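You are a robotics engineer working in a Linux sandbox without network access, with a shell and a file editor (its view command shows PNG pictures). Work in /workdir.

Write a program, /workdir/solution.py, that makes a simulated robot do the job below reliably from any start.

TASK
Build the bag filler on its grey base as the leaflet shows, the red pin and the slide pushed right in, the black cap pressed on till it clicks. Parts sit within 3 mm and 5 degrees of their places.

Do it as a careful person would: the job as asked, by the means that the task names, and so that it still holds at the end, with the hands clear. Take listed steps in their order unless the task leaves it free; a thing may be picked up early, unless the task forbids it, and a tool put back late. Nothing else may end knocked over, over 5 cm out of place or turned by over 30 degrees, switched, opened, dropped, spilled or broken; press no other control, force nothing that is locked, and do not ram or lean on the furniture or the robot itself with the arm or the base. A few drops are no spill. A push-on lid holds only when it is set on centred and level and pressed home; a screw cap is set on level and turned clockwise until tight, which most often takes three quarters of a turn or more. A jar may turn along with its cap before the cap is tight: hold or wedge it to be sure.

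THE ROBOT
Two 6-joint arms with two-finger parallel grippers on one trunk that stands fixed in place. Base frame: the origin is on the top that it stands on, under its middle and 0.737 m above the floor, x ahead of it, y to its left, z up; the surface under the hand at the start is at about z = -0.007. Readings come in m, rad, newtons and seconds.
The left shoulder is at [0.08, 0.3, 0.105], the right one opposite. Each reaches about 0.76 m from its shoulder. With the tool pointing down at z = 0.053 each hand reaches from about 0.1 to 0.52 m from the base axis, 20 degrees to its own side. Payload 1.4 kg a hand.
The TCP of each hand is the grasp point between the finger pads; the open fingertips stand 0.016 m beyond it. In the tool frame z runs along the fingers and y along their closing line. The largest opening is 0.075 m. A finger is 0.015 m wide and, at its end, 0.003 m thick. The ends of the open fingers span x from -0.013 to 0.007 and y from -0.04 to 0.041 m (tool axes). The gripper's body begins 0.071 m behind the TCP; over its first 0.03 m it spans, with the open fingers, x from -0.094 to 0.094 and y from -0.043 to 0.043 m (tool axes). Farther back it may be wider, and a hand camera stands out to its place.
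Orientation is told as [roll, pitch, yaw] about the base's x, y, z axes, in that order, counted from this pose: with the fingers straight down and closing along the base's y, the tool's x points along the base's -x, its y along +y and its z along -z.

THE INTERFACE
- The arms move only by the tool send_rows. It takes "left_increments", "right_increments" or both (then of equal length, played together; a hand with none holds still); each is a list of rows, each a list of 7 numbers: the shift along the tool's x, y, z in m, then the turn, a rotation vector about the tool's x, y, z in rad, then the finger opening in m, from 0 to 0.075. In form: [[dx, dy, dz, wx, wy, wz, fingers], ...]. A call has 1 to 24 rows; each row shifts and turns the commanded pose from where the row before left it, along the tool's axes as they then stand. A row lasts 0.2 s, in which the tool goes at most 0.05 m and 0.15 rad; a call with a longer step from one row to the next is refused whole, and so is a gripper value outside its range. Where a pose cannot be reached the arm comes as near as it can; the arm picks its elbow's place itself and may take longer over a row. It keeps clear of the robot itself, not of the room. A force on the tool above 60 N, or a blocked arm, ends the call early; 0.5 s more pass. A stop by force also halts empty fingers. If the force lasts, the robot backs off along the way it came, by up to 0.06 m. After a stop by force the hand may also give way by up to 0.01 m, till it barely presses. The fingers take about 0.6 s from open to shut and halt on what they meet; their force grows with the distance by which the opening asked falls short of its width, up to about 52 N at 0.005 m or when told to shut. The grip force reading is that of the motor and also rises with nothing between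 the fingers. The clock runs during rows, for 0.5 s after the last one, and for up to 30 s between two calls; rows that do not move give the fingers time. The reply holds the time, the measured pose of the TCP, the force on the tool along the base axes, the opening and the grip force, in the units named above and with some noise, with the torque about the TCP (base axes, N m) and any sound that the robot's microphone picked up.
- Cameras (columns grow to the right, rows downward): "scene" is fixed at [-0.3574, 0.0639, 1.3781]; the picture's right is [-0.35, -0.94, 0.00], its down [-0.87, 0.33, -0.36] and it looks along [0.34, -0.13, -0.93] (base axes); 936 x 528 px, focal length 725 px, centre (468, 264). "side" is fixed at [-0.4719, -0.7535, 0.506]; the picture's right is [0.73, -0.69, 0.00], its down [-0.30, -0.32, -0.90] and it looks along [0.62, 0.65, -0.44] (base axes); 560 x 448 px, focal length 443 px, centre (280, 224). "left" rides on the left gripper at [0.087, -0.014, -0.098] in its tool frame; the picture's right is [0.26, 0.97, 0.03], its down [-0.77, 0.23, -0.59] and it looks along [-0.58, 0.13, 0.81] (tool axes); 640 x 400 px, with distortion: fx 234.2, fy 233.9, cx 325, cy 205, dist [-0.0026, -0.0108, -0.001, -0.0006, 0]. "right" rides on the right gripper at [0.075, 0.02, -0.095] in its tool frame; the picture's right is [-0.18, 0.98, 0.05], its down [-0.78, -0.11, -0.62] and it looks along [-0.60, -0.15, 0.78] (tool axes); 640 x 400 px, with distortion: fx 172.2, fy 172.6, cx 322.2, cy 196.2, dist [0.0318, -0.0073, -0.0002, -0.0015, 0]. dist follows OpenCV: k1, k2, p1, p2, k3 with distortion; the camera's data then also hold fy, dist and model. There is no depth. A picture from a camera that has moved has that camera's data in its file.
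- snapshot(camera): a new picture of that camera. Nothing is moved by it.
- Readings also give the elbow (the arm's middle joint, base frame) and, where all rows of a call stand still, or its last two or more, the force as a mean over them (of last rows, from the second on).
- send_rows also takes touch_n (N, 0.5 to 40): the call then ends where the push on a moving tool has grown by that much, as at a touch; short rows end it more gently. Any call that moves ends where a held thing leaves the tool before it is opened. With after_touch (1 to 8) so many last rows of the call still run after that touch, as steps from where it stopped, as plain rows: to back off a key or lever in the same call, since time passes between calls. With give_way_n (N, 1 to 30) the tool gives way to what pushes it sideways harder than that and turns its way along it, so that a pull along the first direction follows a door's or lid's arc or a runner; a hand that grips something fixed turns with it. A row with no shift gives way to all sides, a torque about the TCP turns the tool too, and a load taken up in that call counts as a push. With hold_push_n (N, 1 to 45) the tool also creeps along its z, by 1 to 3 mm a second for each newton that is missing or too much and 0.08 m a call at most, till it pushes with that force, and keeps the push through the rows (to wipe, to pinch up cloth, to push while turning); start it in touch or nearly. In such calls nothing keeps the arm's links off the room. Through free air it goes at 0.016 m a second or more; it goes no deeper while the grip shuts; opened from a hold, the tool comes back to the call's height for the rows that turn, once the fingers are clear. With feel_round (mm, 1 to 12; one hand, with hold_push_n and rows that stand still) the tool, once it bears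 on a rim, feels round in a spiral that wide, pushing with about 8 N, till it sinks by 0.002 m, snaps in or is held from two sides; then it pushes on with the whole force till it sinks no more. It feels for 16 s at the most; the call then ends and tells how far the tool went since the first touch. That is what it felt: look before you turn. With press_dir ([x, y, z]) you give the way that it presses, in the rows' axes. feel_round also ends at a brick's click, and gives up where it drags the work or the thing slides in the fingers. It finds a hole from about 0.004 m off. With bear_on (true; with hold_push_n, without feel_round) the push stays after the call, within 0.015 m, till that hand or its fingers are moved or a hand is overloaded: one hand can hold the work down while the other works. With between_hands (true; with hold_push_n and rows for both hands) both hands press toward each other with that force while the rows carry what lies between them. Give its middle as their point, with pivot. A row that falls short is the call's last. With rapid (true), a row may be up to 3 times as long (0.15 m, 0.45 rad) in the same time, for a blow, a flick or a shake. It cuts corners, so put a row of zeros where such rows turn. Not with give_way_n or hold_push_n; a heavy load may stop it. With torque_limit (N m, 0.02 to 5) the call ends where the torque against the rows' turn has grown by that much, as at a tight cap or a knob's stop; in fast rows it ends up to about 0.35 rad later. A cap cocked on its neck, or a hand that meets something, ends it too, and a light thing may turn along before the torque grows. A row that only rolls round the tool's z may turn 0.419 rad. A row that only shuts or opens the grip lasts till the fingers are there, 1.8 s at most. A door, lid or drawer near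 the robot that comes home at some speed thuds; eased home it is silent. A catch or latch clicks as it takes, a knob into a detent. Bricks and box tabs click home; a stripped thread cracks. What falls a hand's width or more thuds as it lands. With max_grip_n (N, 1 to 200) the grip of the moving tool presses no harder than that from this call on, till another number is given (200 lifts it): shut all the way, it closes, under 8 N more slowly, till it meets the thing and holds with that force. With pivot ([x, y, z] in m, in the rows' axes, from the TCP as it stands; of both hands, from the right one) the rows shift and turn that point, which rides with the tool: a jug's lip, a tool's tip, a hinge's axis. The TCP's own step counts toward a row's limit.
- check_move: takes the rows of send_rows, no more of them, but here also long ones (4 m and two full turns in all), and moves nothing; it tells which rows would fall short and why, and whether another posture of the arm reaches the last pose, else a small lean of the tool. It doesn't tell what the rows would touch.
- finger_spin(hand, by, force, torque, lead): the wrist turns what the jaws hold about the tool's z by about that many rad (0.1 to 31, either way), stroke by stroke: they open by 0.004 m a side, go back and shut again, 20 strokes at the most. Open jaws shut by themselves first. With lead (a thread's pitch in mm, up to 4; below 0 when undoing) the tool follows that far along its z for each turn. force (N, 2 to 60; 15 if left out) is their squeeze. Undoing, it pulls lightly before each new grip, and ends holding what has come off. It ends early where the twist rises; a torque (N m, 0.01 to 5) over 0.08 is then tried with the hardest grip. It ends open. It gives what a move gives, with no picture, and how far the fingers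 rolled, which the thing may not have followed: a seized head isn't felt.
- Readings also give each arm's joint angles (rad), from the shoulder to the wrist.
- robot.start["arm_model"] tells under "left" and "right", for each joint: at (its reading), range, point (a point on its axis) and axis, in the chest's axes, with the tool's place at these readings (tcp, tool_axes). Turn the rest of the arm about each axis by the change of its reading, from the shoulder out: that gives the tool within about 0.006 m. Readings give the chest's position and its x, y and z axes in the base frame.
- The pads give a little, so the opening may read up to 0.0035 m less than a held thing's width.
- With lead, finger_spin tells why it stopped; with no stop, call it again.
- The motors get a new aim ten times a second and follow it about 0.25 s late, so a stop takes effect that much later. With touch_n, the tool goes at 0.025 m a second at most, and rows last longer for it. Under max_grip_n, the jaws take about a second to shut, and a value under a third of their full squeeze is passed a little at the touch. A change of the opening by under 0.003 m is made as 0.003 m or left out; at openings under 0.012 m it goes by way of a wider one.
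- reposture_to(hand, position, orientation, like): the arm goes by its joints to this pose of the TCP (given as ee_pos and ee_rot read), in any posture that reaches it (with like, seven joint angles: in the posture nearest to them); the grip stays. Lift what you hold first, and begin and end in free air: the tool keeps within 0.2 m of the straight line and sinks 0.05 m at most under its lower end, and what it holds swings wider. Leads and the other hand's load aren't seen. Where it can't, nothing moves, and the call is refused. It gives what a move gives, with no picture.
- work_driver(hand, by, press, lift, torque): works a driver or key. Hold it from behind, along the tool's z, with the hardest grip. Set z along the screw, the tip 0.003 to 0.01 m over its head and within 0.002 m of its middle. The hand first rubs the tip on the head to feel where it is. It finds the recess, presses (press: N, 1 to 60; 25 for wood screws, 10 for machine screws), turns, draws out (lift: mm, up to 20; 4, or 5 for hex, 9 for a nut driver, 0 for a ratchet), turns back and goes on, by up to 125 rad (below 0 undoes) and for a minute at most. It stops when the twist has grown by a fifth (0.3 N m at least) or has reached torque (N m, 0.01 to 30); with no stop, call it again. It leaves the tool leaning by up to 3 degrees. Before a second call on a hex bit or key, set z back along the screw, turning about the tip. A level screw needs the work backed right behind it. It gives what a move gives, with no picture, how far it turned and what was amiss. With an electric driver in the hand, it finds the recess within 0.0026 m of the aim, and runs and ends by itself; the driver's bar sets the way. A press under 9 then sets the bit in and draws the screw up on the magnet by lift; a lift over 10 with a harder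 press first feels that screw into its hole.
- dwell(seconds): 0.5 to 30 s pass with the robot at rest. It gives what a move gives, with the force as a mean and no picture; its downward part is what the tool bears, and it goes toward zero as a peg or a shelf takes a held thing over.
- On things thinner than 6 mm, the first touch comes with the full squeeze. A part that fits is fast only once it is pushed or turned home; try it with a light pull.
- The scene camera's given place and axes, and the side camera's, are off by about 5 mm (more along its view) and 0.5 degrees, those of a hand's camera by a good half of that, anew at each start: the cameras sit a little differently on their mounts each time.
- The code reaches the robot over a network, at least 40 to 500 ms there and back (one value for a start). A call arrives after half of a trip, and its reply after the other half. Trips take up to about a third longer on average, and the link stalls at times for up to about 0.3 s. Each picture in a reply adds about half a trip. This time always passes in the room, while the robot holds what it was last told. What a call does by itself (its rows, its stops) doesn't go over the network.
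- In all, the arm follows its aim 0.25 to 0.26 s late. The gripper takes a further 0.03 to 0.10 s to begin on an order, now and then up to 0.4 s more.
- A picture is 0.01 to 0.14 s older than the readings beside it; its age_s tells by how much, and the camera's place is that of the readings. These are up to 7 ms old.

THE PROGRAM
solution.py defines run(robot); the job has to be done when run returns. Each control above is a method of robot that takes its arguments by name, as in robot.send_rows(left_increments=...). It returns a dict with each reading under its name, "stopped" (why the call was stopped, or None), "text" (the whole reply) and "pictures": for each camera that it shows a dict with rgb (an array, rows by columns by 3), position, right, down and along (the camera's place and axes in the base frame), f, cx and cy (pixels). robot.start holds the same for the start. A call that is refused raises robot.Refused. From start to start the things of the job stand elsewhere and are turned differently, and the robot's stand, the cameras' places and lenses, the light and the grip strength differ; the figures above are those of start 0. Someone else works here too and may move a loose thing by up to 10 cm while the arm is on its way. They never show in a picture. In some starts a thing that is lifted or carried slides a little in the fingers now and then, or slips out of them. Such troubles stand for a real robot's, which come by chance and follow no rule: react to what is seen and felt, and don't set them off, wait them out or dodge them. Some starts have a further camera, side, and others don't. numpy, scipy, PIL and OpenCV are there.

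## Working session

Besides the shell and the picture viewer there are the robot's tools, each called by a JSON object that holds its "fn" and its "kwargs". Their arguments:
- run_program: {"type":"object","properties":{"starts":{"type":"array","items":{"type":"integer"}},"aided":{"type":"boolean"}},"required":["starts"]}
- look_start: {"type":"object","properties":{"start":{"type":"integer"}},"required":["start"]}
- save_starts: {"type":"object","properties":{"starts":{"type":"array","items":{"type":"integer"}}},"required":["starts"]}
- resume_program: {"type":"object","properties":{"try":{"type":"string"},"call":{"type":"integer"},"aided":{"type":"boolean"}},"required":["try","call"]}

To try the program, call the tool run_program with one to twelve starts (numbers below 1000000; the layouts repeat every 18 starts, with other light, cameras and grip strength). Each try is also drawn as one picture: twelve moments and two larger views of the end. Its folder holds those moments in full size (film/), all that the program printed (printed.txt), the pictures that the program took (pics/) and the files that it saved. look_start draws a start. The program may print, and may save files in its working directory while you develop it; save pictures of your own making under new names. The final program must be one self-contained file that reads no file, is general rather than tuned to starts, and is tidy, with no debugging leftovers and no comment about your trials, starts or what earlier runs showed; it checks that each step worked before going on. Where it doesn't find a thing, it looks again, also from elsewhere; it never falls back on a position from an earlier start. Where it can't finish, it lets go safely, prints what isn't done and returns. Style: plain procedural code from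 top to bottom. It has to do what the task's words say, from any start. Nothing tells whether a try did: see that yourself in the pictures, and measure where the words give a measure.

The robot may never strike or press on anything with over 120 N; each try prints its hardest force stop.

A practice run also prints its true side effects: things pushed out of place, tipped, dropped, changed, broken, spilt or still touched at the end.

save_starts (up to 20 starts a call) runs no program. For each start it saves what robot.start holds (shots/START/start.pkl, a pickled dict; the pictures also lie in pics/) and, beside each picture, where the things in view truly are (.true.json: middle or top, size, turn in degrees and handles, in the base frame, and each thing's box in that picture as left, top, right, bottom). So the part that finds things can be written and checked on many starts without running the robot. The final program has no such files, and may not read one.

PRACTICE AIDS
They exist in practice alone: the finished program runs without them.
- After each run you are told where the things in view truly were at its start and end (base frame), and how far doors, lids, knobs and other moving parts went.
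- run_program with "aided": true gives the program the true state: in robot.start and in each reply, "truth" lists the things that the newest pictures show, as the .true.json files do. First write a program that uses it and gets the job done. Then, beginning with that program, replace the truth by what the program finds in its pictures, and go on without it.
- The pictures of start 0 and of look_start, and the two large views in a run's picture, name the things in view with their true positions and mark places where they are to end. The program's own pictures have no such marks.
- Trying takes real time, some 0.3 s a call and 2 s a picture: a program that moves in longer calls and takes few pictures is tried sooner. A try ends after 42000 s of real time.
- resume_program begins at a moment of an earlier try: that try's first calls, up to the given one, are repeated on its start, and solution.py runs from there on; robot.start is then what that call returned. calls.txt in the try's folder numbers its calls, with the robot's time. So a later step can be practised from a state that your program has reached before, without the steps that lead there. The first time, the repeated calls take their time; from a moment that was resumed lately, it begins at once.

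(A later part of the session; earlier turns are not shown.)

```bash
cd /workdir/dev; cat p0_head.py p1_solids.py p2_parts.py p3_arm.py p3a_cam.py
```

```text
"""Builds the bag filler: dish, column, pin, head, cap, spout, slide, cover, hopper and lid, in the leaflet's order."""
import cv2
import numpy as np
from scipy.sparse.csgraph import dijkstra
from scipy.spatial import ConvexHull, cKDTree
from scipy.spatial.transform import Rotation

MM = 0.001


# ---------------------------------------------------------------- poses

def turn(axis, angle):
    """Pose that turns about the x, y or z axis (0, 1, 2); many angles give many poses."""
    return pose_of(Rotation.from_rotvec(np.multiply.outer(angle, np.eye(3)[axis])).as_matrix())


def shift(x, y=None, z=None):
    return pose_of(np.eye(3), x if y is None else (x, y, z))


def pose_of(axes, origin=(0, 0, 0)):
    pose = np.tile(np.eye(4), np.broadcast_shapes(np.shape(axes)[:-2], np.shape(origin)[:-1]) + (1, 1))
    pose[..., :3, :3], pose[..., :3, 3] = axes, origin
    return pose


def inv(pose):
    return np.linalg.inv(pose)


def apply(pose, points):
    """Points in outer axes; for many poses, a list of points for each."""
    if pose.ndim > 2:
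        return points @ np.swapaxes(pose[..., :3, :3], -1, -2) + pose[..., None, :3, 3]
    return np.asarray(points) @ pose[:3, :3].T + pose[:3, 3]


def unit(vectors):
    return vectors / np.maximum(np.linalg.norm(vectors, axis=-1, keepdims=True), 1e-12)


def nudged(pose, step):
    """The pose shifted by step[:3] and turned about its own origin by step[3:], in outer axes."""
    return pose_of(Rotation.from_rotvec(step[..., 3:]).as_matrix() @ pose[..., :3, :3], pose[..., :3, 3] + step[..., :3])


def between(pose, other):
    """The step that nudges pose into other."""
    turned = Rotation.from_matrix(other[..., :3, :3] @ np.swapaxes(pose[..., :3, :3], -1, -2))
    return np.concatenate([other[..., :3, 3] - pose[..., :3, 3], turned.as_rotvec()], -1)


# ---------------------------------------------------------------- solids

def box(x0, x1, y0, y1, z0, z1):
    return np.array([[x, y, z] for x in (x0, x1) for y in (y0, y1) for z in (z0, z1)], float)


def frame(x, y, inner_x, inner_y, wall, z0, z1):
    """Four walls round an opening with the given half widths."""
    a, b = inner_x + wall, inner_y + wall
    return [box(x - a, x - inner_x, y - b, y + b, z0, z1), box(x + inner_x, x + a, y - b, y + b, z0, z1),
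            box(x - a, x + a, y - b, y - inner_y, z0, z1), box(x - a, x + a, y + inner_y, y + b, z0, z1)]


def ring(centre, radius, axis=2, spacing=2.0, start=0.0, end=2 * np.pi):
    """Points and tangents along a circle."""
    count = int(max(10 * (end - start) / (2 * np.pi), radius * (end - start) / spacing) + 1.37)
    angle = start + (end - start) * (np.arange(count) + 0.5) / count
    u, v = np.eye(3)[(axis + 1) % 3], np.eye(3)[(axis + 2) % 3]
    cos, sin = np.cos(angle)[:, None], np.sin(angle)[:, None]
    return np.add(centre, radius * (cos * u + sin * v)), cos * v - sin * u


def line(a, b, spacing=2.0):
    """Points and tangents along a straight edge."""
    a, b = np.asarray(a, float), np.asarray(b, float)
    count = int(np.linalg.norm(b - a) / spacing + 0.87) or 1
    return a + (b - a) * ((np.arange(count) + 0.5) / count)[:, None], np.tile(unit(b - a), (count, 1))


def thinned(points, spacing):
    return points[np.unique(np.round(points / spacing), axis=0, return_index=True)[1]]


def solid(blocks=(), turned=(), marks=(), spacing=2.0, plain=False):
    """A body of convex blocks (corner lists) and turned pieces (x, y, outline of radius and height).

    Sizes are given in mm. Marks are further visible edges with the way they face; plain blocks show no edges."""
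    planes, edges = [], []
    for corners in blocks:
        faces = np.unique(ConvexHull(corners).equations.round(9), axis=0)
        planes.append(faces)
        on = np.abs(corners @ faces[:, :3].T + faces[:, 3]) < 1e-4
        edges += [line(corners[i], corners[j], spacing) for j in range(len(corners)) for i in range(j)
                  if (on[i] & on[j]).sum() > 1]
    cones = []
    for x, y, outline in turned:
        for (r0, z0), (r1, z1) in zip(outline, outline[1:] + outline[:1]):
            if r0 > 0:
                edges.append(ring((x, y, z0), r0, 2, spacing))
            if r0 > 0 or r1 > 0:
                cones.append((x, y, r0, z0, r1, z1 + 1e-3 * (z1 == z0)))
    most = max([len(p) for p in planes] + [1])
    body = {"planes": np.array([np.resize(p, (most, 4)) for p in planes]).reshape(-1, most, 4) * [1, 1, 1, MM],
            "cones": np.array(cones).reshape(-1, 6) * MM, "spacing": spacing * MM,
            "turned": [(np.array([x, y]) * MM, np.array(outline) * MM) for x, y, outline in turned]}
    points, tangents, outward = np.zeros((3, 0, 3))
    if not plain:
        points, tangents = np.vstack([e[0] for e in edges]) * MM, np.vstack([e[1] for e in edges])
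        u = unit(np.cross(tangents, [0.31, 0.53, 0.79]))
        angle = np.arange(24)[:, None, None] * np.pi / 12
        around = np.cos(angle) * u + np.sin(angle) * np.cross(tangents, u)
        free = distance(body, (points + 0.3 * MM * around).reshape(-1, 3)).reshape(24, -1) > 0
        keep = (np.abs(free.sum(0) - 12) > 1) & (free.sum(0) > 2)
        keep[[max(pair) for pair in cKDTree(points).query_pairs(0.3 * MM)]] = False
        points, tangents, outward = points[keep], tangents[keep], unit((around * free[..., None]).sum(0))[keep]
    body["points"] = np.vstack([points] + [m[0] * MM for m, _ in marks])
    body["tangents"] = np.vstack([tangents] + [m[1] for m, _ in marks])
    body["outward"] = np.vstack([outward] + [np.broadcast_to(facing, m[0].shape) for m, facing in marks])
    hull = [c for c in blocks] + [ring((x, y, z), r, 2, r / 3 + 1)[0] for x, y, outline in turned for r, z in outline]
    body["corners"] = np.vstack(hull) * MM
    body["skin"] = thinned(np.vstack(list(blocks) + [e[0] for e in edges]), 4 * spacing) * MM
    body["middle"] = (body["corners"].min(0) + body["corners"].max(0)) / 2
    body["radius"] = np.linalg.norm(body["corners"] - body["middle"], axis=1).max()
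    return body


def distance(body, points):
    """Signed distance of points from the body, a little too small near the corners of blocks."""
    result = np.full(len(points), np.inf)
    for planes in body["planes"]:
        height = planes[:, :3] @ points.T + planes[:, 3:]
        result = np.minimum(result, height.max(0))
    for centre, outline in body["turned"]:
        r, z = np.linalg.norm(points[:, :2] - centre, axis=1), points[:, 2]
        nearest, inside = np.full(len(points), np.inf), np.zeros(len(points), bool)
        for (r0, z0), (r1, z1) in zip(outline, np.roll(outline, -1, 0)):
            if r0 > 0 or r1 > 0:
                t = np.clip(((r - r0) * (r1 - r0) + (z - z0) * (z1 - z0)) / ((r1 - r0) ** 2 + (z1 - z0) ** 2), 0, 1)
                nearest = np.minimum(nearest, np.hypot(r - r0 - t * (r1 - r0), z - z0 - t * (z1 - z0)))
                if z0 != z1:
                    inside ^= ((z0 > z) != (z1 > z)) & (r < r0 + (z - z0) * (r1 - r0) / (z1 - z0))
        result = np.minimum(result, np.where(inside, -nearest, nearest))
    return result


def first_hit(body, eye, rays):
    """How far along each ray from the eye the body begins, in lengths of that ray; inf where it is missed."""
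    result = np.full(len(rays), np.inf)
    along = rays @ (body["middle"] - eye)
    near = np.sum((body["middle"] - eye) ** 2) - along ** 2 / np.sum(rays ** 2, 1) < body["radius"] ** 2 * 1.05
    rays, hit = rays[near], result[near]
    with np.errstate(divide="ignore", invalid="ignore"):
        if len(body["planes"]):
            rate = body["planes"][..., :3] @ rays.T + 1e-15
            t = -(body["planes"] @ np.r_[eye, 1])[..., None] / rate
            enter, leave = np.where(rate < 0, t, 0).max(1), np.where(rate > 0, t, np.inf).min(1)
            hit = np.where(enter < leave, enter, np.inf).min(0)
        if len(body["cones"]):
            x, y, r0, z0, r1, z1 = body["cones"].T[..., None]
            slope = (r1 - r0) / (z1 - z0)
            r, dr = r0 + slope * (eye[2] - z0), slope * rays[:, 2]
            a = rays[:, 0] ** 2 + rays[:, 1] ** 2 - dr ** 2
            b = (eye[0] - x) * rays[:, 0] + (eye[1] - y) * rays[:, 1] - r * dr
            root = np.sqrt(b ** 2 - a * ((eye[0] - x) ** 2 + (eye[1] - y) ** 2 - r ** 2))
            for t in ((-b - root) / a, (-b + root) / a):
                z = eye[2] + t * rays[:, 2]
                hit = np.minimum(hit, np.where((t > 0) & ((z - z0) * (z - z1) <= 0), t, np.inf).min(0))
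    result[near] = hit
    return result


def all_edges(body, eye):
    """Points, tangents and outward directions of the sharp edges and of the round outlines seen from the eye."""
    points, tangents, outward = [body["points"]], [body["tangents"]], [body["outward"]]
    for x, y, r0, z0, r1, z1 in body["cones"]:
        normal = unit(np.array([z1 - z0, r0 - r1]))
        if normal[0] > 0.05:
            cos = (normal[0] * r0 + normal[1] * (z0 - eye[2])) / (normal[0] * np.hypot(eye[0] - x, eye[1] - y) + 1e-9)
            for side in (-1, 1) if abs(cos) < 1 else ():
                angle = np.arctan2(eye[1] - y, eye[0] - x) + side * np.arccos(cos)
                c, s = np.cos(angle), np.sin(angle)
                p, t = line((x + r0 * c, y + r0 * s, z0), (x + r1 * c, y + r1 * s, z1), body["spacing"])
                points.append(p)
                tangents.append(t)
                outward.append(np.tile([normal[0] * c, normal[0] * s, normal[1]], (len(p), 1)))
    return np.vstack(points), np.vstack(tangents), np.vstack(outward)


def unhidden(eye, points, things):
    """Which of the points the eye sees past the things, a list of (body, pose)."""
    seen = np.ones(len(points), bool)
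    for body, pose in things:
        seen[seen] = first_hit(body, apply(inv(pose), eye), (points[seen] - eye) @ pose[:3, :3]) > 1
    return seen


# ---------------------------------------------------------------- the things, in mm, each in its own frame

UP, DOWN = np.array([0.0, 0, 1]), np.array([0.0, 0, -1])


DISH_QUARTER = [np.array([(0, 0, 0), (41, 0, 0), (41, 20, 0), (37, 24, 0), (0, 24, 0),
                          (0, 0, 4), (44.6, 0, 4), (44.6, 21.5, 4), (38.5, 27.6, 4), (0, 27.6, 4)])] + [
    np.array([(x - inner * (x > 0), y - inner * (y > 0), z) for x, y in ends for inner in (0, 1) for z in (4, 19.9)])
    for ends in (((0, 27.6), (38.5, 27.6)), ((38.5, 27.6), (44.6, 21.5)), ((44.6, 21.5), (44.6, 0)))]


def dish_edges(height, inset, facing):
    """The dish's rounded outline at one height; it faces outward where no other way is given."""
    radius, edges = 9.7 - inset, []
    for quarter, (x, y) in enumerate(((1, 1), (-1, 1), (-1, -1), (1, -1))):
        edges.append(ring((35.3 * x, 18.3 * y, height), radius, 2, 2, quarter * np.pi / 2, (quarter + 1) * np.pi / 2))
    for s in (-1, 1):
        edges.append(line((35.3 * s, (inset - 28) * s, height), (-35.3 * s, (inset - 28) * s, height))[:2])
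        edges.append(line(((45 - inset) * s, 18.3 * s, height), ((45 - inset) * s, -18.3 * s, height))[:2])
    return [(edge, unit(edge[0] * [1, 2, 0]) if facing is None else facing) for edge in edges]


def finger(side):
    """A finger, with its inner face at y = 0."""
    blade = [(-6, 0, 16), (6.5, 0, 16), (-6, 2.5, 16), (6.5, 2.5, 16), (-45, 0, -34), (6.7, 0, -14), (6.7, 7.5, -14),
             (-29, 7.5, -14), (6.7, 0, -34), (6.7, 15, -34), (-45, 13, -34)]
    root = [(-45, 0, -34), (6.7, 0, -34), (6.7, 15, -34), (-45, 13, -34), (7, 22.5, -51), (7, 28, -62), (7, 3, -62),
            (-70, 0, -62), (-70, 26, -62), (-60, 0, -52)]
    edges = [((-5.4, 0, 16), (-45.6, 1.3, -33.6)), ((6.5, 1.6, 16), (6.7, 7.1, -14)),
             ((6.7, 7.1, -14), (7.1, 22.2, -51.2)), ((7.1, 22.2, -51.2), (1.2, 28.1, -61)),
             ((-5.4, 0, 16), (6.5, 1.6, 16))] + [((1.2, 28.1, -61), (6.5, 5.1, -63.2))] * (side < 0)
    flip = np.array([1, side, 1])
    return solid([blade * flip, root * flip], plain=True,
                 marks=[(line(a * flip, b * flip, 2.5), (20, 0, -20)) for a, b in edges])


BODY = {
    "base": solid([box(-84.5, 84.5, -81.5, 81.5, 0.8, 11.2)] + frame(-55, 35, 10.3, 10.3, 5.5, 12, 60)
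                  + frame(20, -42, 46, 29, 3, 12, 15.3), spacing=3,
                  marks=[(ring((-55, 35 + 15.8 * s, 34), 3.6, 1), (0, s, 0)) for s in (-1, 1)]),
    "dish": solid([slab * s for s in ((1, 1, 1), (-1, 1, 1), (1, -1, 1), (-1, -1, 1)) for slab in DISH_QUARTER],
                  plain=True, marks=dish_edges(20, 0.3, UP) + dish_edges(1.7, 1.7, None)),
    "column": solid([box(-10, 10, -10, 10, 0, 158), box(-15, 15, -15, 15, 100.6, 107.2)],
                    [(0, 0, [(0, 158), (5, 158), (5, 168), (0, 168)])],
                    marks=[(ring((0, 10 * s, 22), 3.6, 1), (0, s, 0)) for s in (-1, 1)]),
    "pin": solid(turned=[(0, 0, [(0, 0), (9, 0), (9, 15.3), (2.8, 15.3), (2.8, 50), (1, 54), (0, 54)])], spacing=1.5),
    "head": solid(frame(0, 0, 10.2, 10.2, 5.2, 22.2, 60)
                  + [box(15.4, 42.6, -9, 9, 22.2, 50), box(42.6, 108, -45, 47, 22.2, 31.8),
                     box(42.6, 50.3, -45, 47, 31.8, 52.5), box(100.3, 108, -45, 47, 31.8, 52.5),
                     box(63, 87.6, -45, -38.5, 0, 22.2), box(63, 87.6, -57, -45, 0, 7)],
                  [(75.3, -77.2, [(17.8, 0), (26, 0), (26, 7), (17.8, 7)])]
                  + [(75.3 + x, 0, [(0, 52.5), (2.3, 52.5), (2.3, 62), (0, 64)]) for x in (-28.8, 28.8)], spacing=2.5),
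    "cap": solid(turned=[(0, 0, [(0, 0), (14, 0), (14, 12), (11.6, 14), (0, 14)])], spacing=1.5),
    "spout": solid(turned=[(0, 0, [(14, 0), (16, 0), (16, 34), (27, 34), (27, 54), (24, 54), (24, 44.3), (14, 34.5)])]),
    "slide": solid([box(-24.2, 24.2, -45.6, 69, 0, 20.4), box(-29, 29, -57, -45.6, 0, 20.4),
                    box(-13.3, 13.3, -56.6, -45.6, 20.4, 42)],
                   marks=[(ring((0, 0, 20.4), 17.6), UP), (ring((0, 0, 0), 17.6), DOWN)]),
    "cover": solid([box(-36, 36, -30, 30, 0, 5.1)], [(0, 0, [(21.5, 5.1), (23.6, 5.1), (23.6, 22), (21.5, 22)])],
                   marks=[(ring((x, 0, 5.1), radius), UP) for x, radius in ((0, 18.9), (-28.7, 2.8), (28.7, 2.8))]),
    "hopper": solid(turned=[(0, 0, [(18.4, 0), (20.2, 0), (20.2, 23.5), (48, 58), (48, 84), (45.3, 84), (45.3, 59.6), (18.4, 24.2)])],
                    spacing=3),
    "lid": solid(turned=[(0, 0, [(0, 0), (42, 0), (42, 6.3), (49, 6.3), (49, 9.5), (9.5, 10), (9.9, 28), (0, 28)])],
                 spacing=2.5),
    "board": solid([box(-110, 110, -140, 140, 0, 8), box(-54, 56, -21, 39, 8, 30), box(-82, -60, -108, -78, 8, 22)]
                   + frame(-71, 103, 10.8, 10.8, 7.2, 8, 30), spacing=6),
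    "leaflet": solid([np.array([(x, y, z) for x in (-210, 210) for y, z in ((-96, 0), (28, 265), (96, 0))], float)],
                     spacing=10),
}
WEIGHT = {"column": 2.5, "head": 8.0, "slide": 1.3, "cover": 0.6, "hopper": 0.8, "dish": 0.6}
FINGER = {side: finger(side) for side in (-1, 1)}
PALM = solid([box(-96, 8, -50, 50, -92, -62), box(-77, -11, -33, 33, -200, -92)], plain=True, spacing=10)
CAMERA = solid([box(-20, 20, -20, 20, -25, 15)], plain=True, spacing=10)
ARM_LINKS = [solid([box(*sides)], plain=True, spacing=10) for sides in (
    (-40, 55, -42, 42, -110, 35), (-35, 35, -44, 44, -30, 295), (-40, 275, -35, 35, 20, 95), (-30, 105, -35, 35, -35, 75))]
STAND = [(solid(blocks, turned, plain=True, spacing=20), np.eye(4)) for blocks, turned in (
    ([], [(0, 0, [(0, -10), (54, -10), (54, 50), (42, 55), (42, 115), (0, 115)])]),
    ([np.vstack([box(-28, 18, -22, 22, 100, 101), box(-180, -128, -22, 22, 540, 541)])], []),
    ([box(-170, -55, -60, 60, 600, 715), box(-180, -128, -22, 22, 540, 600)], []),
    ([box(18, 102, 190, 410, -10, 4)], []), ([box(18, 102, -410, -190, -10, 4)], []))]


# ---------------------------------------------------------------- the arms
# Joints, from the shoulder: swing, shoulder, elbow, wrist pitch, wrist yaw, roll. All functions take batches.

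HANDS = {"left": 1.0, "right": -1.0}
OTHER = {"left": "right", "right": "left"}
LOWEST = np.array([-2.55, -1.0, -1.53, -1.53, -1.53, -2.05])
HIGHEST = np.array([2.55, 2.05, 1.48, 1.53, 1.53, 2.05])
AXES = (2, 1, 1, 1, 2, 0)
LINKS = np.array([[0, 0, 0], [0.02, 0, 0], [0, 0, 0.264], [0.245, 0, 0.06], [0.074, 0, 0], [0, 0, 0]])
TOOL = pose_of([[0, 0, 1], [0, 1, 0], [-1, 0, 0]], [0.1663, 0, -0.044])


def shoulder(hand):
    return np.array([0.06, 0.3 * HANDS[hand], 0.105])


def link_poses(hand, joints):
    """Poses of the six links and of the tool."""
    poses = [shift(shoulder(hand))]
    for link, axis, angle in zip(LINKS, AXES, np.moveaxis(joints, -1, 0)):
        step = np.tile(shift(link), np.shape(angle) + (1, 1))
        i, j = (axis + 1) % 3, (axis + 2) % 3
        step[..., i, i] = step[..., j, j] = np.cos(angle)
        step[..., j, i], step[..., i, j] = np.sin(angle), -np.sin(angle)
        poses.append(poses[-1] @ step)
    return poses[1:] + [poses[-1] @ TOOL]


def tool_pose(hand, joints):
    return link_poses(hand, joints)[-1]


def joints_for(hand, poses):
    """Joint angles that give these tool poses, elbow up; nan where the arm is too short."""
    last = poses @ inv(TOOL)
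    x, y, z = np.moveaxis(last[..., :3, 3] - shoulder(hand), -1, 0)
    swing = np.arctan2(y, x)
    cos, sin = np.cos(swing)[..., None], np.sin(swing)[..., None]
    ahead, across = cos * last[..., 0, :] + sin * last[..., 1, :], cos * last[..., 1, :] - sin * last[..., 0, :]
    pitch = (np.arctan2(-last[..., 2, 0], ahead[..., 0]) + 1.6) % (2 * np.pi) - 1.6
    r, z = np.hypot(x, y) - 0.02 - 0.074 * np.cos(pitch), z + 0.074 * np.sin(pitch)
    upper, lower = LINKS[2, 2], np.linalg.norm(LINKS[3])
    with np.errstate(invalid="ignore"):
        bend = np.arccos((r * r + z * z - upper ** 2 - lower ** 2) / (2 * upper * lower))
    lean = np.arctan2(r, z) - np.arctan2(lower * np.sin(bend), upper + lower * np.cos(bend))
    elbow = bend - np.arctan2(LINKS[3, 0], LINKS[3, 2])
    return np.stack([swing, lean, elbow, pitch - lean - elbow, np.arcsin(np.clip(across[..., 0], -1, 1)),
                     np.arctan2(-across[..., 2], across[..., 1])], -1)


def joint_room(joints):
    """How far the joint nearest to an end of its range is from it."""
    return np.nan_to_num(np.minimum(joints - LOWEST, HIGHEST - joints).min(-1), nan=-1.0)


def read_pose(reply, hand):
    axes = Rotation.from_euler("xyz", reply[hand + "_ee_rot"]).as_matrix() @ np.diag([-1, 1, -1])
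    return pose_of(axes, reply[hand + "_ee_pos"])


# ---------------------------------------------------------------- pictures

def view_of(picture):
    """A picture with its lens and the pose of its camera as reported."""
    axes = np.array([picture["right"], picture["down"], picture["along"]], float).T
    rgb = picture["rgb"].astype(np.float32)
    return {"rgb": rgb, "tone": np.sqrt(cv2.GaussianBlur(rgb, (0, 0), 0.6) + 8) * 8,
            "pose": pose_of(Rotation.from_matrix(axes).as_matrix(), picture["position"]),
            "f": np.array([picture["f"], picture.get("fy", picture["f"])]),
            "centre": np.array([picture["cx"], picture["cy"]]) - 0.5, "dist": picture.get("dist", np.zeros(5))}


def project(view, points):
    """Pixels of points given in the camera's frame."""
    k1, k2, p1, p2, k3 = view["dist"]
    depth = np.maximum(points[..., 2], 1e-4)
    x, y = points[..., 0] / depth, points[..., 1] / depth
    r2 = np.minimum(x * x + y * y, 6.0)
    gain = 1 + r2 * (k1 + r2 * (k2 + r2 * k3))
    bent = np.stack([x * gain + 2 * p1 * x * y + p2 * (r2 + 2 * x * x),
                     y * gain + 2 * p2 * x * y + p1 * (r2 + 2 * y * y)], -1)
    return bent * view["f"] + view["centre"]


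def in_picture(view, pixels, border=3):
    return np.all((pixels > border) & (pixels < np.array(view["rgb"].shape[1::-1]) - 1 - border), -1)


def sample(image, pixels):
    pixels = np.clip(pixels, -9999, 9999).astype(np.float32)
    return cv2.remap(image, pixels[..., 0], pixels[..., 1], cv2.INTER_CUBIC, borderMode=cv2.BORDER_REPLICATE)


def edge_offsets(view, pixels, normals, span):
    """Along each normal: the offsets, in pixels, of the edges in the picture, and their strengths from 0 to 1."""
    steps = np.arange(-span - 1, span + 1.01, 0.5)
    along = normals[:, ::-1] * [1, -1]
    colours = sum(sample(view["tone"], (pixels + side * along)[:, None] + steps[:, None] * normals[:, None])
                  for side in (-1.2, 0, 1.2)) / 3
    slope = np.linalg.norm(colours[:, 2:] - colours[:, :-2], axis=2)
    left, middle, right = slope[:, :-2], slope[:, 1:-1], slope[:, 2:]
    peak = (middle > left) & (middle >= right)
    offsets = steps[2:-2] + 0.25 * np.clip((left - right) / np.minimum(left - 2 * middle + right, -1e-6), -1, 1)
    return offsets, peak * middle ** 2 / (middle ** 2 + 3.0 ** 2)
```

```bash
cd /workdir/dev; cat p4_world.py p5_fit.py p6_room.py
```

```text
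# ---------------------------------------------------------------- what is believed about the world
# Every thing and camera has a pose in its parent's frame. Each arm has a fixed error and a changing play in every
# joint. One Kalman filter holds the errors of all these, six numbers each.

ARM_ERRORS = [hand + kind for hand in HANDS for kind in (" error", " play")]
NODES = ARM_ERRORS + ["left camera", "right camera", "scene camera", "table"] + list(BODY)
SLOT = {name: slice(6 * i, 6 * i + 6) for i, name in enumerate(NODES)}
JOINT_ERROR = np.radians([0.4, 0.4, 0.4, 2.0, 2.5, 3.5])
JOINT_PLAY = np.radians([0.1, 0.1, 0.12, 0.35, 0.35, 0.35])


def spread(x, y, z, about_x, about_y, about_z):
    """Standard deviations given in mm and degrees."""
    return np.r_[np.array([x, y, z]) * MM, np.radians([about_x, about_y, about_z])]


def new_world(robot):
    world = {"robot": robot, "parent": {}, "value": {}, "cov": np.zeros((6 * len(NODES),) * 2), "read": {},
             "aim": {}, "opening": {}, "jaws": {}, "mount": {}, "built": ["base"], "dice": np.random.default_rng(0)}
    for hand in HANDS:
        world["read"][hand] = world["aim"][hand] = read_pose(robot.start, hand)
        world["jaws"][hand] = 0.075
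        world["opening"][hand] = robot.start[hand + "_opening"]
        world["mount"][hand] = inv(world["read"][hand]) @ view_of(robot.start["pictures"][hand])["pose"]
        believe(world, hand + " error", None, np.zeros(6), JOINT_ERROR)
        believe(world, hand + " play", None, np.zeros(6), JOINT_PLAY)
        believe(world, hand + " camera", hand, world["mount"][hand], spread(3.5, 2.5, 3.5, 0.3, 0.3, 0.3))
    believe(world, "scene camera", None, view_of(robot.start["pictures"]["scene"])["pose"], spread(5, 5, 9, .5, .5, .5))
    believe(world, "table", None, shift(0, 0, -0.005), spread(0, 0, 5, 0, 0, 0))
    return world


def believe(world, name, parent, value, deviations):
    """Sets a belief anew, apart from all others."""
    world["parent"][name], world["value"][name] = parent, value
    world["cov"][SLOT[name], :] = world["cov"][:, SLOT[name]] = 0
    world["cov"][SLOT[name], SLOT[name]] = np.diag(deviations ** 2)


def doubt(world, name, deviations, about=None):
    """Makes a belief less sure, along its parent's axes; turns are about its origin or a point of the parent."""
    lever = np.eye(6)
    if about is not None:
        lever[:3, 3:] = np.cross(np.eye(3), world["value"][name][:3, 3] - about).T
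    world["cov"][SLOT[name], SLOT[name]] += lever @ np.diag(deviations ** 2) @ lever.T


def joint_error(world, hand):
    return world["value"][hand + " error"] + world["value"][hand + " play"]


def true_joints(world, hand):
    return joints_for(hand, world["read"][hand]) + joint_error(world, hand)


def where(world, name):
    """The pose of a thing, camera or hand in the robot's base frame."""
    if name is None:
        return np.eye(4)
    if name in HANDS:
        return tool_pose(name, true_joints(world, name))
    return where(world, world["parent"][name]) @ world["value"][name]


def influence(world, name):
    """How each error of the filter moves the named pose: rows of velocity at the origin, then of spin."""
    if name in HANDS:
        result = np.zeros((6, len(world["cov"])))
        links = link_poses(name, true_joints(world, name))
        screws = np.array([np.r_[np.cross(p[:3, 3], p[:3, axis]), p[:3, axis]] for p, axis in zip(links, AXES)]).T
        result[:, SLOT[name + " error"]] = result[:, SLOT[name + " play"]] = screws
        return result
    if name is None:
        return np.zeros((6, len(world["cov"])))
    result = influence(world, world["parent"][name])
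    result[:, SLOT[name]] = own_influence(world, name)
    return result


def own_influence(world, name):
    axes, origin = where(world, world["parent"][name])[:3, :3], where(world, name)[:3, 3]
    return np.block([[axes, np.cross(origin, axes.T).T], [np.zeros((3, 3)), axes]])


def corrected(world, step):
    """A copy of the world with its errors changed by the step."""
    values = {name: value + step[SLOT[name]] if name in ARM_ERRORS else nudged(value, step[SLOT[name]])
              for name, value in world["value"].items()}
    return {**world, "value": values}


def attach(world, name, parent):
    """Makes a thing ride on another parent from now on, where it is and as surely as that is known."""
    pose, relative = where(world, name), influence(world, name) - influence(world, parent)
    world["parent"][name], world["value"][name] = parent, inv(where(world, parent)) @ pose
    change = np.eye(len(world["cov"]))
    change[SLOT[name]] = np.linalg.solve(own_influence(world, name), relative)
    world["cov"] = change @ world["cov"] @ change.T


def learn(world, name, rows, misses, deviations):
    """Takes in that combinations (rows) of a thing's own six errors amount to the misses."""
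    full = np.zeros((len(rows), len(world["cov"])))
    full[:, SLOT[name]] = rows
    gain = world["cov"] @ full.T @ np.linalg.inv(full @ world["cov"] @ full.T + np.diag(np.square(deviations)))
    world["value"] = corrected(world, gain @ misses)["value"]
    world["cov"] = world["cov"] - gain @ full @ world["cov"]


def note_hand(world, hand, pose):
    """Takes in a new reading of the hand's pose. The play in its joints is forgotten as they move."""
    moved = np.abs(joints_for(hand, pose) - joints_for(hand, world["read"][hand])).max()
    kept, slot = np.exp(-moved / 0.6), SLOT[hand + " play"]
    world["read"][hand] = pose
    world["value"][hand + " play"] = world["value"][hand + " play"] * kept
    world["cov"][slot, :] *= kept
    world["cov"][:, slot] *= kept
    doubt(world, hand + " play", JOINT_PLAY * np.sqrt(1 - kept ** 2))


def placed(world, leave_out=()):
    """All things whose place is known, as (body, pose)."""
    return [(BODY[name], where(world, name)) for name in BODY if name in world["value"] and name not in leave_out]


def gripper(pose, opening):
    return [(FINGER[side], pose @ shift(0, side * opening / 2, 0)) for side in FINGER] + [(PALM, pose)]


def arm_links(world, hand):
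    return list(zip(ARM_LINKS, link_poses(hand, true_joints(world, hand))))


# ---------------------------------------------------------------- fitting known shapes to a picture

def blockers(world, view):
    """Everything that may hide a thing from this camera, as (body, pose)."""
    things = placed(world) + STAND
    for hand in HANDS:
        things += gripper(where(world, hand), world["opening"][hand])
        things += arm_links(world, hand)[:2 if view["camera"] == hand + " camera" else None]
    return things


def visible_edges(view, camera, body, pose, things, most=400):
    """The body's edge points and tangents, in its own frame, that the camera sees past the things."""
    points, tangents, outward = all_edges(body, apply(inv(pose), camera[:3, 3]))
    pixels = project(view, apply(inv(camera) @ pose, points))
    seen = in_picture(view, pixels)
    seen[seen] = unhidden(camera[:3, 3], apply(pose, points[seen] + 0.25 * MM * outward[seen]), things)
    keep = np.flatnonzero(seen)[np.sort(np.unique(pixels[seen] // 1.5, axis=0, return_index=True)[1])]
    keep = keep[::len(keep) // most + 1]
    return points[keep], tangents[keep]


def edge_pixels(view, camera, pose, points, tangents):
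    """Pixels and normals of edge points, and how far a small motion of the body shifts each along its normal."""
    outer = apply(pose, points)
    pixels = project(view, apply(inv(camera), outer))
    rates = (project(view, apply(inv(camera), outer[:, None] + 1e-5 * np.eye(3))) - pixels[:, None]) / 1e-5
    normals = unit(np.einsum("nk,nkj->nj", tangents @ pose[:3, :3].T, rates))[:, ::-1] * [1, -1]
    across = np.einsum("nkj,nj->nk", rates, normals)
    return pixels, normals, np.hstack([across, np.cross(outer, across)])


def nearest_edges(view, pixels, normals, width):
    """The offset of the best edge near each point, and a weight from 0 to 1."""
    offsets, strength = edge_offsets(view, pixels, normals, int(2.5 * width) + 1)
    weights = strength * np.exp(-0.5 * (offsets / width) ** 2)
    best = np.arange(len(pixels)), weights.argmax(1)
    return offsets[best], weights[best]


def edge_directions(tone, blur):
    """A picture of the edges' directions as doubled angles, of length near 1 on a clear edge."""
    tone = cv2.GaussianBlur(tone, (0, 0), 0.7)
    dx, dy = cv2.Sobel(tone, -1, 1, 0) / 8, cv2.Sobel(tone, -1, 0, 1) / 8
    xx, xy, yy = (dx * dx).sum(2), (dx * dy).sum(2), (dy * dy).sum(2)
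    return cv2.GaussianBlur(np.dstack([xx - yy, 2 * xy]) / (xx + yy + 5)[..., None], (0, 0), blur)


def edge_agreement(directions, pixels, normals):
    """How well the picture's edges run along the given ones, for each set of pixels."""
    found = cv2.remap(directions, pixels.astype(np.float32), None, cv2.INTER_NEAREST)
    doubled = np.stack([normals[:, 0] ** 2 - normals[:, 1] ** 2, 2 * normals[:, 0] * normals[:, 1]], -1)
    return found.reshape(len(found), -1) @ doubled.ravel().astype(np.float32) / len(normals)


def first_guesses(world, view, pieces, count):
    """Tries the pieces, as one rigid whole, all over the range that the filter allows; gives the best steps."""
    camera = where(world, view["camera"])
    outer = np.vstack([apply(where(world, name) @ offset, points) for name, offset, points, _ in pieces])
    found = [edge_pixels(view, camera, where(world, name) @ offset, *edges) for name, offset, *edges in pieces]
    some = slice(None, None, len(outer) // 160 + 1)
    outer, normals, rows = outer[some], np.vstack([f[1] for f in found])[some], np.vstack([f[2] for f in found])[some]
    relative = influence(world, pieces[0][0]) - influence(world, view["camera"])
    variances, modes = np.linalg.eigh(relative @ world["cov"] @ relative.T)
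    modes = modes * np.sqrt(np.maximum(variances, 1e-14))
    sizes, mix = np.linalg.eigh((rows @ modes).T @ (rows @ modes) / len(rows))
    modes, sizes = modes @ mix, np.sqrt(np.maximum(sizes, 1e-9))
    spacing = 1.3
    while np.prod(2 * np.floor(3.3 * sizes / spacing) + 1) > 40000:
        spacing *= 1.1
    grid = np.stack(np.meshgrid(*[np.arange(-(3.3 * s // spacing), 3.3 * s // spacing + 1) * spacing / s
                                  for s in sizes]), -1).reshape(-1, 6)
    grid = grid[np.linalg.norm(grid, axis=1) < 3.5]
    twists = grid @ modes.T
    moved = outer + twists[:, None, :3] + np.cross(twists[:, None, 3:], outer)
    pixels = project(view, apply(inv(camera), moved).astype(np.float32))
    scores = edge_agreement(edge_directions(view["tone"], 0.55 * spacing), pixels, normals)
    scores = scores - 0.004 * (grid ** 2).sum(1)
    to_step = world["cov"] @ relative.T @ np.linalg.pinv(relative @ world["cov"] @ relative.T, 1e-10)
    steps = []
    while len(steps) < count and np.isfinite(scores.max()):
        steps.append(to_step @ twists[scores.argmax()])
        scores[np.linalg.norm((grid - grid[scores.argmax()]) * sizes, axis=1) < max(2.5, 1.5 * spacing)] = -np.inf
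    return steps, spacing


def settle_fit(world, view, pieces, step, widths):
    """Draws the pieces' edges onto the picture's. Gives the step, what it tells, and each piece's edge weights."""
    for width in widths:
        trial = corrected(world, step)
        camera, on_camera = where(trial, view["camera"]), influence(trial, view["camera"])
        information, pull, matches = 0, 0, []
        for name, offset, points, tangents in pieces:
            pixels, normals, rows = edge_pixels(view, camera, where(trial, name) @ offset, points, tangents)
            offsets, weights = nearest_edges(view, pixels, normals, width)
            matches.append(weights)
            weighted = rows.T * weights * min(1.0, 40 / len(points)) / 0.5 ** 2
            relative = influence(trial, name) - on_camera
            information = information + relative.T @ (weighted @ rows) @ relative
            pull = pull + relative.T @ (weighted @ offsets)
        after = np.linalg.solve(np.eye(len(step)) + world["cov"] @ information, world["cov"])
        step = after @ (pull + information @ step)
    return step, (after + after.T) / 2, matches


def edge_pieces(world, view, shapes):
    """The visible edges of shapes given as (name of what carries it, offset from that, body)."""
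    camera, things = where(world, view["camera"]), blockers(world, view)
    pieces = [(name, offset, *visible_edges(view, camera, body, where(world, name) @ offset, things))
              for name, offset, body in shapes]
    return [piece for piece in pieces if len(piece[2]) >= 12]


def match_of(weights):
    """The mean weight of the edges, drawn toward that of a chance fit where they are few."""
    return np.concatenate(weights + [np.full(15, 0.35)]).mean()


def fit(world, view, shapes):
    """Fits the shapes to the picture. Gives how well their edges match, from 0 to 1, and the world with that fit."""
    pieces = edge_pieces(world, view, shapes)
    if not pieces:
        return 0.0, world
    steps, spacing = first_guesses(world, view, pieces, 4)
    inverse, tried = np.linalg.pinv(world["cov"], 1e-11, hermitian=True), []
    for step in steps:
        pieces = edge_pieces(corrected(world, step), view, shapes)
        if pieces:
            step, _, matches = settle_fit(world, view, pieces, step, [1.3 * spacing, spacing, 1.3, 1.0, 1.0])
            tried.append((match_of(matches) - 0.004 * step @ inverse @ step, step))
    step = max(tried, key=lambda t: t[0])[1] if tried else steps[0]
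    pieces = edge_pieces(corrected(world, step), view, shapes)
    if not pieces:
        return 0.0, world
    step, cov, matches = settle_fit(world, view, pieces, step, [1.0] * 4)
    return match_of(matches), {**corrected(world, step), "cov": cov}


def shapes_of(names):
    return [(name, np.eye(4), BODY[name]) for name in names]


def fit_fingers(world, view, hand):
    """Finds how the hand's camera sits, from the fingers that it sees."""
    shapes = [(hand, shift(0, side * world["opening"][hand] / 2, 0), FINGER[side]) for side in FINGER]
    match, fitted = fit(world, view, shapes)
    if match > 0.55:
        world.update(fitted)
    return match


# ---------------------------------------------------------------- room to move

def balls(radius, centres):
    return np.c_[np.array(centres, float), np.full(len(centres), radius)] * MM


LINK_BALLS = {1: balls(52, [(0, 0, z) for z in range(130, 280, 45)]),
              2: balls(48, [(x, 0, 55) for x in range(0, 250, 49)]),
              3: balls(46, [(35, 0, 10), (74, 0, 0), (74, 0, 40)])}
PALM_BALLS = np.vstack([balls(26, [(x, y, -80) for x in (-75, -44, -12) for y in (-28, 0, 28)]),
                        balls(41, [(-44, 0, -115), (-44, 0, -150)])])
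BAY = solid([box(-900, -500, -900, 500, -50, 900), box(-900, 1200, 105, 500, -50, 900),
             box(590, 1200, -125, 105, -50, 280)], plain=True, spacing=100)
TABLE = solid([box(-2000, 2000, -2000, 2000, -500, 0)], plain=True, spacing=500)


def hand_balls(world, hand, opening):
    """Balls that cover the gripper and its camera, in the tool's frame."""
    camera = world["mount"][hand][:3, 3] / MM
    fingers = [FINGER[side]["skin"] / MM + [0, side * opening / MM / 2, 0] for side in FINGER]
    stalk = np.linspace(camera, (-11, 0, -135), 5)
    return np.vstack([PALM_BALLS, balls(28, [camera]), balls(16, stalk), balls(0, np.vstack(fingers))])


def held_by(world, hand):
    return next((name for name in BODY if world["parent"].get(name) == hand), None)


def surroundings(world, leave_out=()):
    """All that stands still, as (body, pose). The side wall of the leaflet's bay lies beyond all things."""
    things = placed(world, list(leave_out) + [held_by(world, hand) for hand in HANDS]) + STAND
    if "leaflet" in world["value"]:
        bay = where(world, "leaflet")
        middles = [apply(pose, body["middle"]) for body, pose in things]
        things.append((BAY, bay @ shift(min(0.0, apply(inv(bay), middles)[:, 0].min() + 0.41), 0, 0)))
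    return things + [(TABLE, where(world, "table"))]


def other_arm(world, hand):
    other = OTHER[hand]
    held = held_by(world, other)
    return (gripper(where(world, other), world["opening"][other]) + arm_links(world, other)
            + [(CAMERA, where(world, other + " camera"))] + ([(BODY[held], where(world, held))] if held else []))


def gaps(things, points, radii, far=0.05):
    """For each set of balls, the least gap to the things, up to far."""
    flat, reach = points.reshape(-1, 3), np.broadcast_to(radii, points.shape[:-1]).ravel()
    result, squares = np.full(len(flat), far), np.einsum("ij,ij->i", flat, flat)
    for body, pose in things:
        middle = apply(pose, body["middle"])
        near = np.flatnonzero(squares - 2 * flat @ middle + middle @ middle < (body["radius"] + reach + far) ** 2)
        if len(near):
            result[near] = np.minimum(result[near], distance(body, apply(inv(pose), flat[near])) - reach[near])
    return result.reshape(points.shape[:-1]).min(-1)


def room(hand, joints, carried, things):
    """For each row of joint angles, the least gap between the things and the arm with the balls that it carries."""
    links = link_poses(hand, joints)
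    ends = apply(links[-1], carried[:, :3])
    points = np.concatenate([ends] + [apply(links[i], b[:, :3]) for i, b in LINK_BALLS.items()], 1)
    result = gaps(things, points, np.concatenate([carried[:, 3]] + [b[:, 3] for b in LINK_BALLS.values()]))
    for link, low, high, radius in ((0, -0.11, 0.0, 0.062), (1, 0.0, 0.264, 0.052)):
        local = (ends - links[link][:, None, :3, 3]) @ links[link][:, :3, :3]
        local[..., 2] -= np.clip(local[..., 2], low, high)
        result = np.minimum(result, (np.linalg.norm(local, axis=2) - carried[:, 3]).min(1) - radius)
    return result


def carried_by(world, hand, opening):
    carried, held = hand_balls(world, hand, opening), held_by(world, hand)
    if held:
        carried = np.vstack([carried, balls(0, apply(world["value"][held], BODY[held]["skin"]) / MM)])
    return carried


def densely(start, end, step=0.02):
    return np.linspace(start, end, int(np.abs(end - start).max() / step) + 2)


def route(world, hand, goal, opening):
    """Corners of a free way, in joint angles, from where the arm is to the goal; None if none is found."""
    ends = np.array([true_joints(world, hand), goal])
    carried = carried_by(world, hand, max(opening, world["opening"][hand]))
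    things = surroundings(world) + other_arm(world, hand) + [(TABLE, where(world, "table") @ shift(0, 0, 0.02))]
    tight, places = room(hand, ends, carried, things) - 1.5 * MM, tool_pose(hand, ends)[:, :3, 3]

    def free(joints):
        away = np.linalg.norm(tool_pose(hand, joints)[:, None, :3, 3] - places, axis=2)
        return room(hand, joints, carried, things) > np.minimum((tight + 0.12 * away).min(1), 0.018)

    if free(densely(*ends, 0.04)).all():
        return ends
    for width in (0.5, 1.0, 1.5):
        share = np.clip(world["dice"].uniform(-0.4, 1.4, (160, 1)), 0, 1)
        detour = world["dice"].normal([0, -0.3, -0.15, 0.1, 0, 0], [0.2, 0.3, 0.3, 0.3, 0.2, 0.2], (160, 6))
        nodes = ends[0] + share * (ends[1] - ends[0]) + width * detour * world["dice"].uniform(0.3, 1, (160, 1))
        nodes = nodes[joint_room(nodes - joint_error(world, hand)) > 0.05]
        nodes = np.vstack([ends, nodes[free(nodes)]])
        lengths, checked = np.linalg.norm((nodes[:, None] - nodes) * [1, 1, 1, .6, .6, .3], axis=2) ** 1.3 + 0.1, set()
        for _ in range(120):
            before = dijkstra(lengths, indices=1, return_predecessors=True)[1]
            way = [0]
            while before[way[-1]] >= 0:
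                way.append(before[way[-1]])
            if way[-1] != 1:
                break
            for a, b in zip(way, way[1:]):
                if (a, b) not in checked and not free(densely(nodes[a], nodes[b], 0.04)).all():
                    lengths[a, b] = lengths[b, a] = np.inf
                    break
                checked.add((a, b))
            else:
                return nodes[way]
    return None
```

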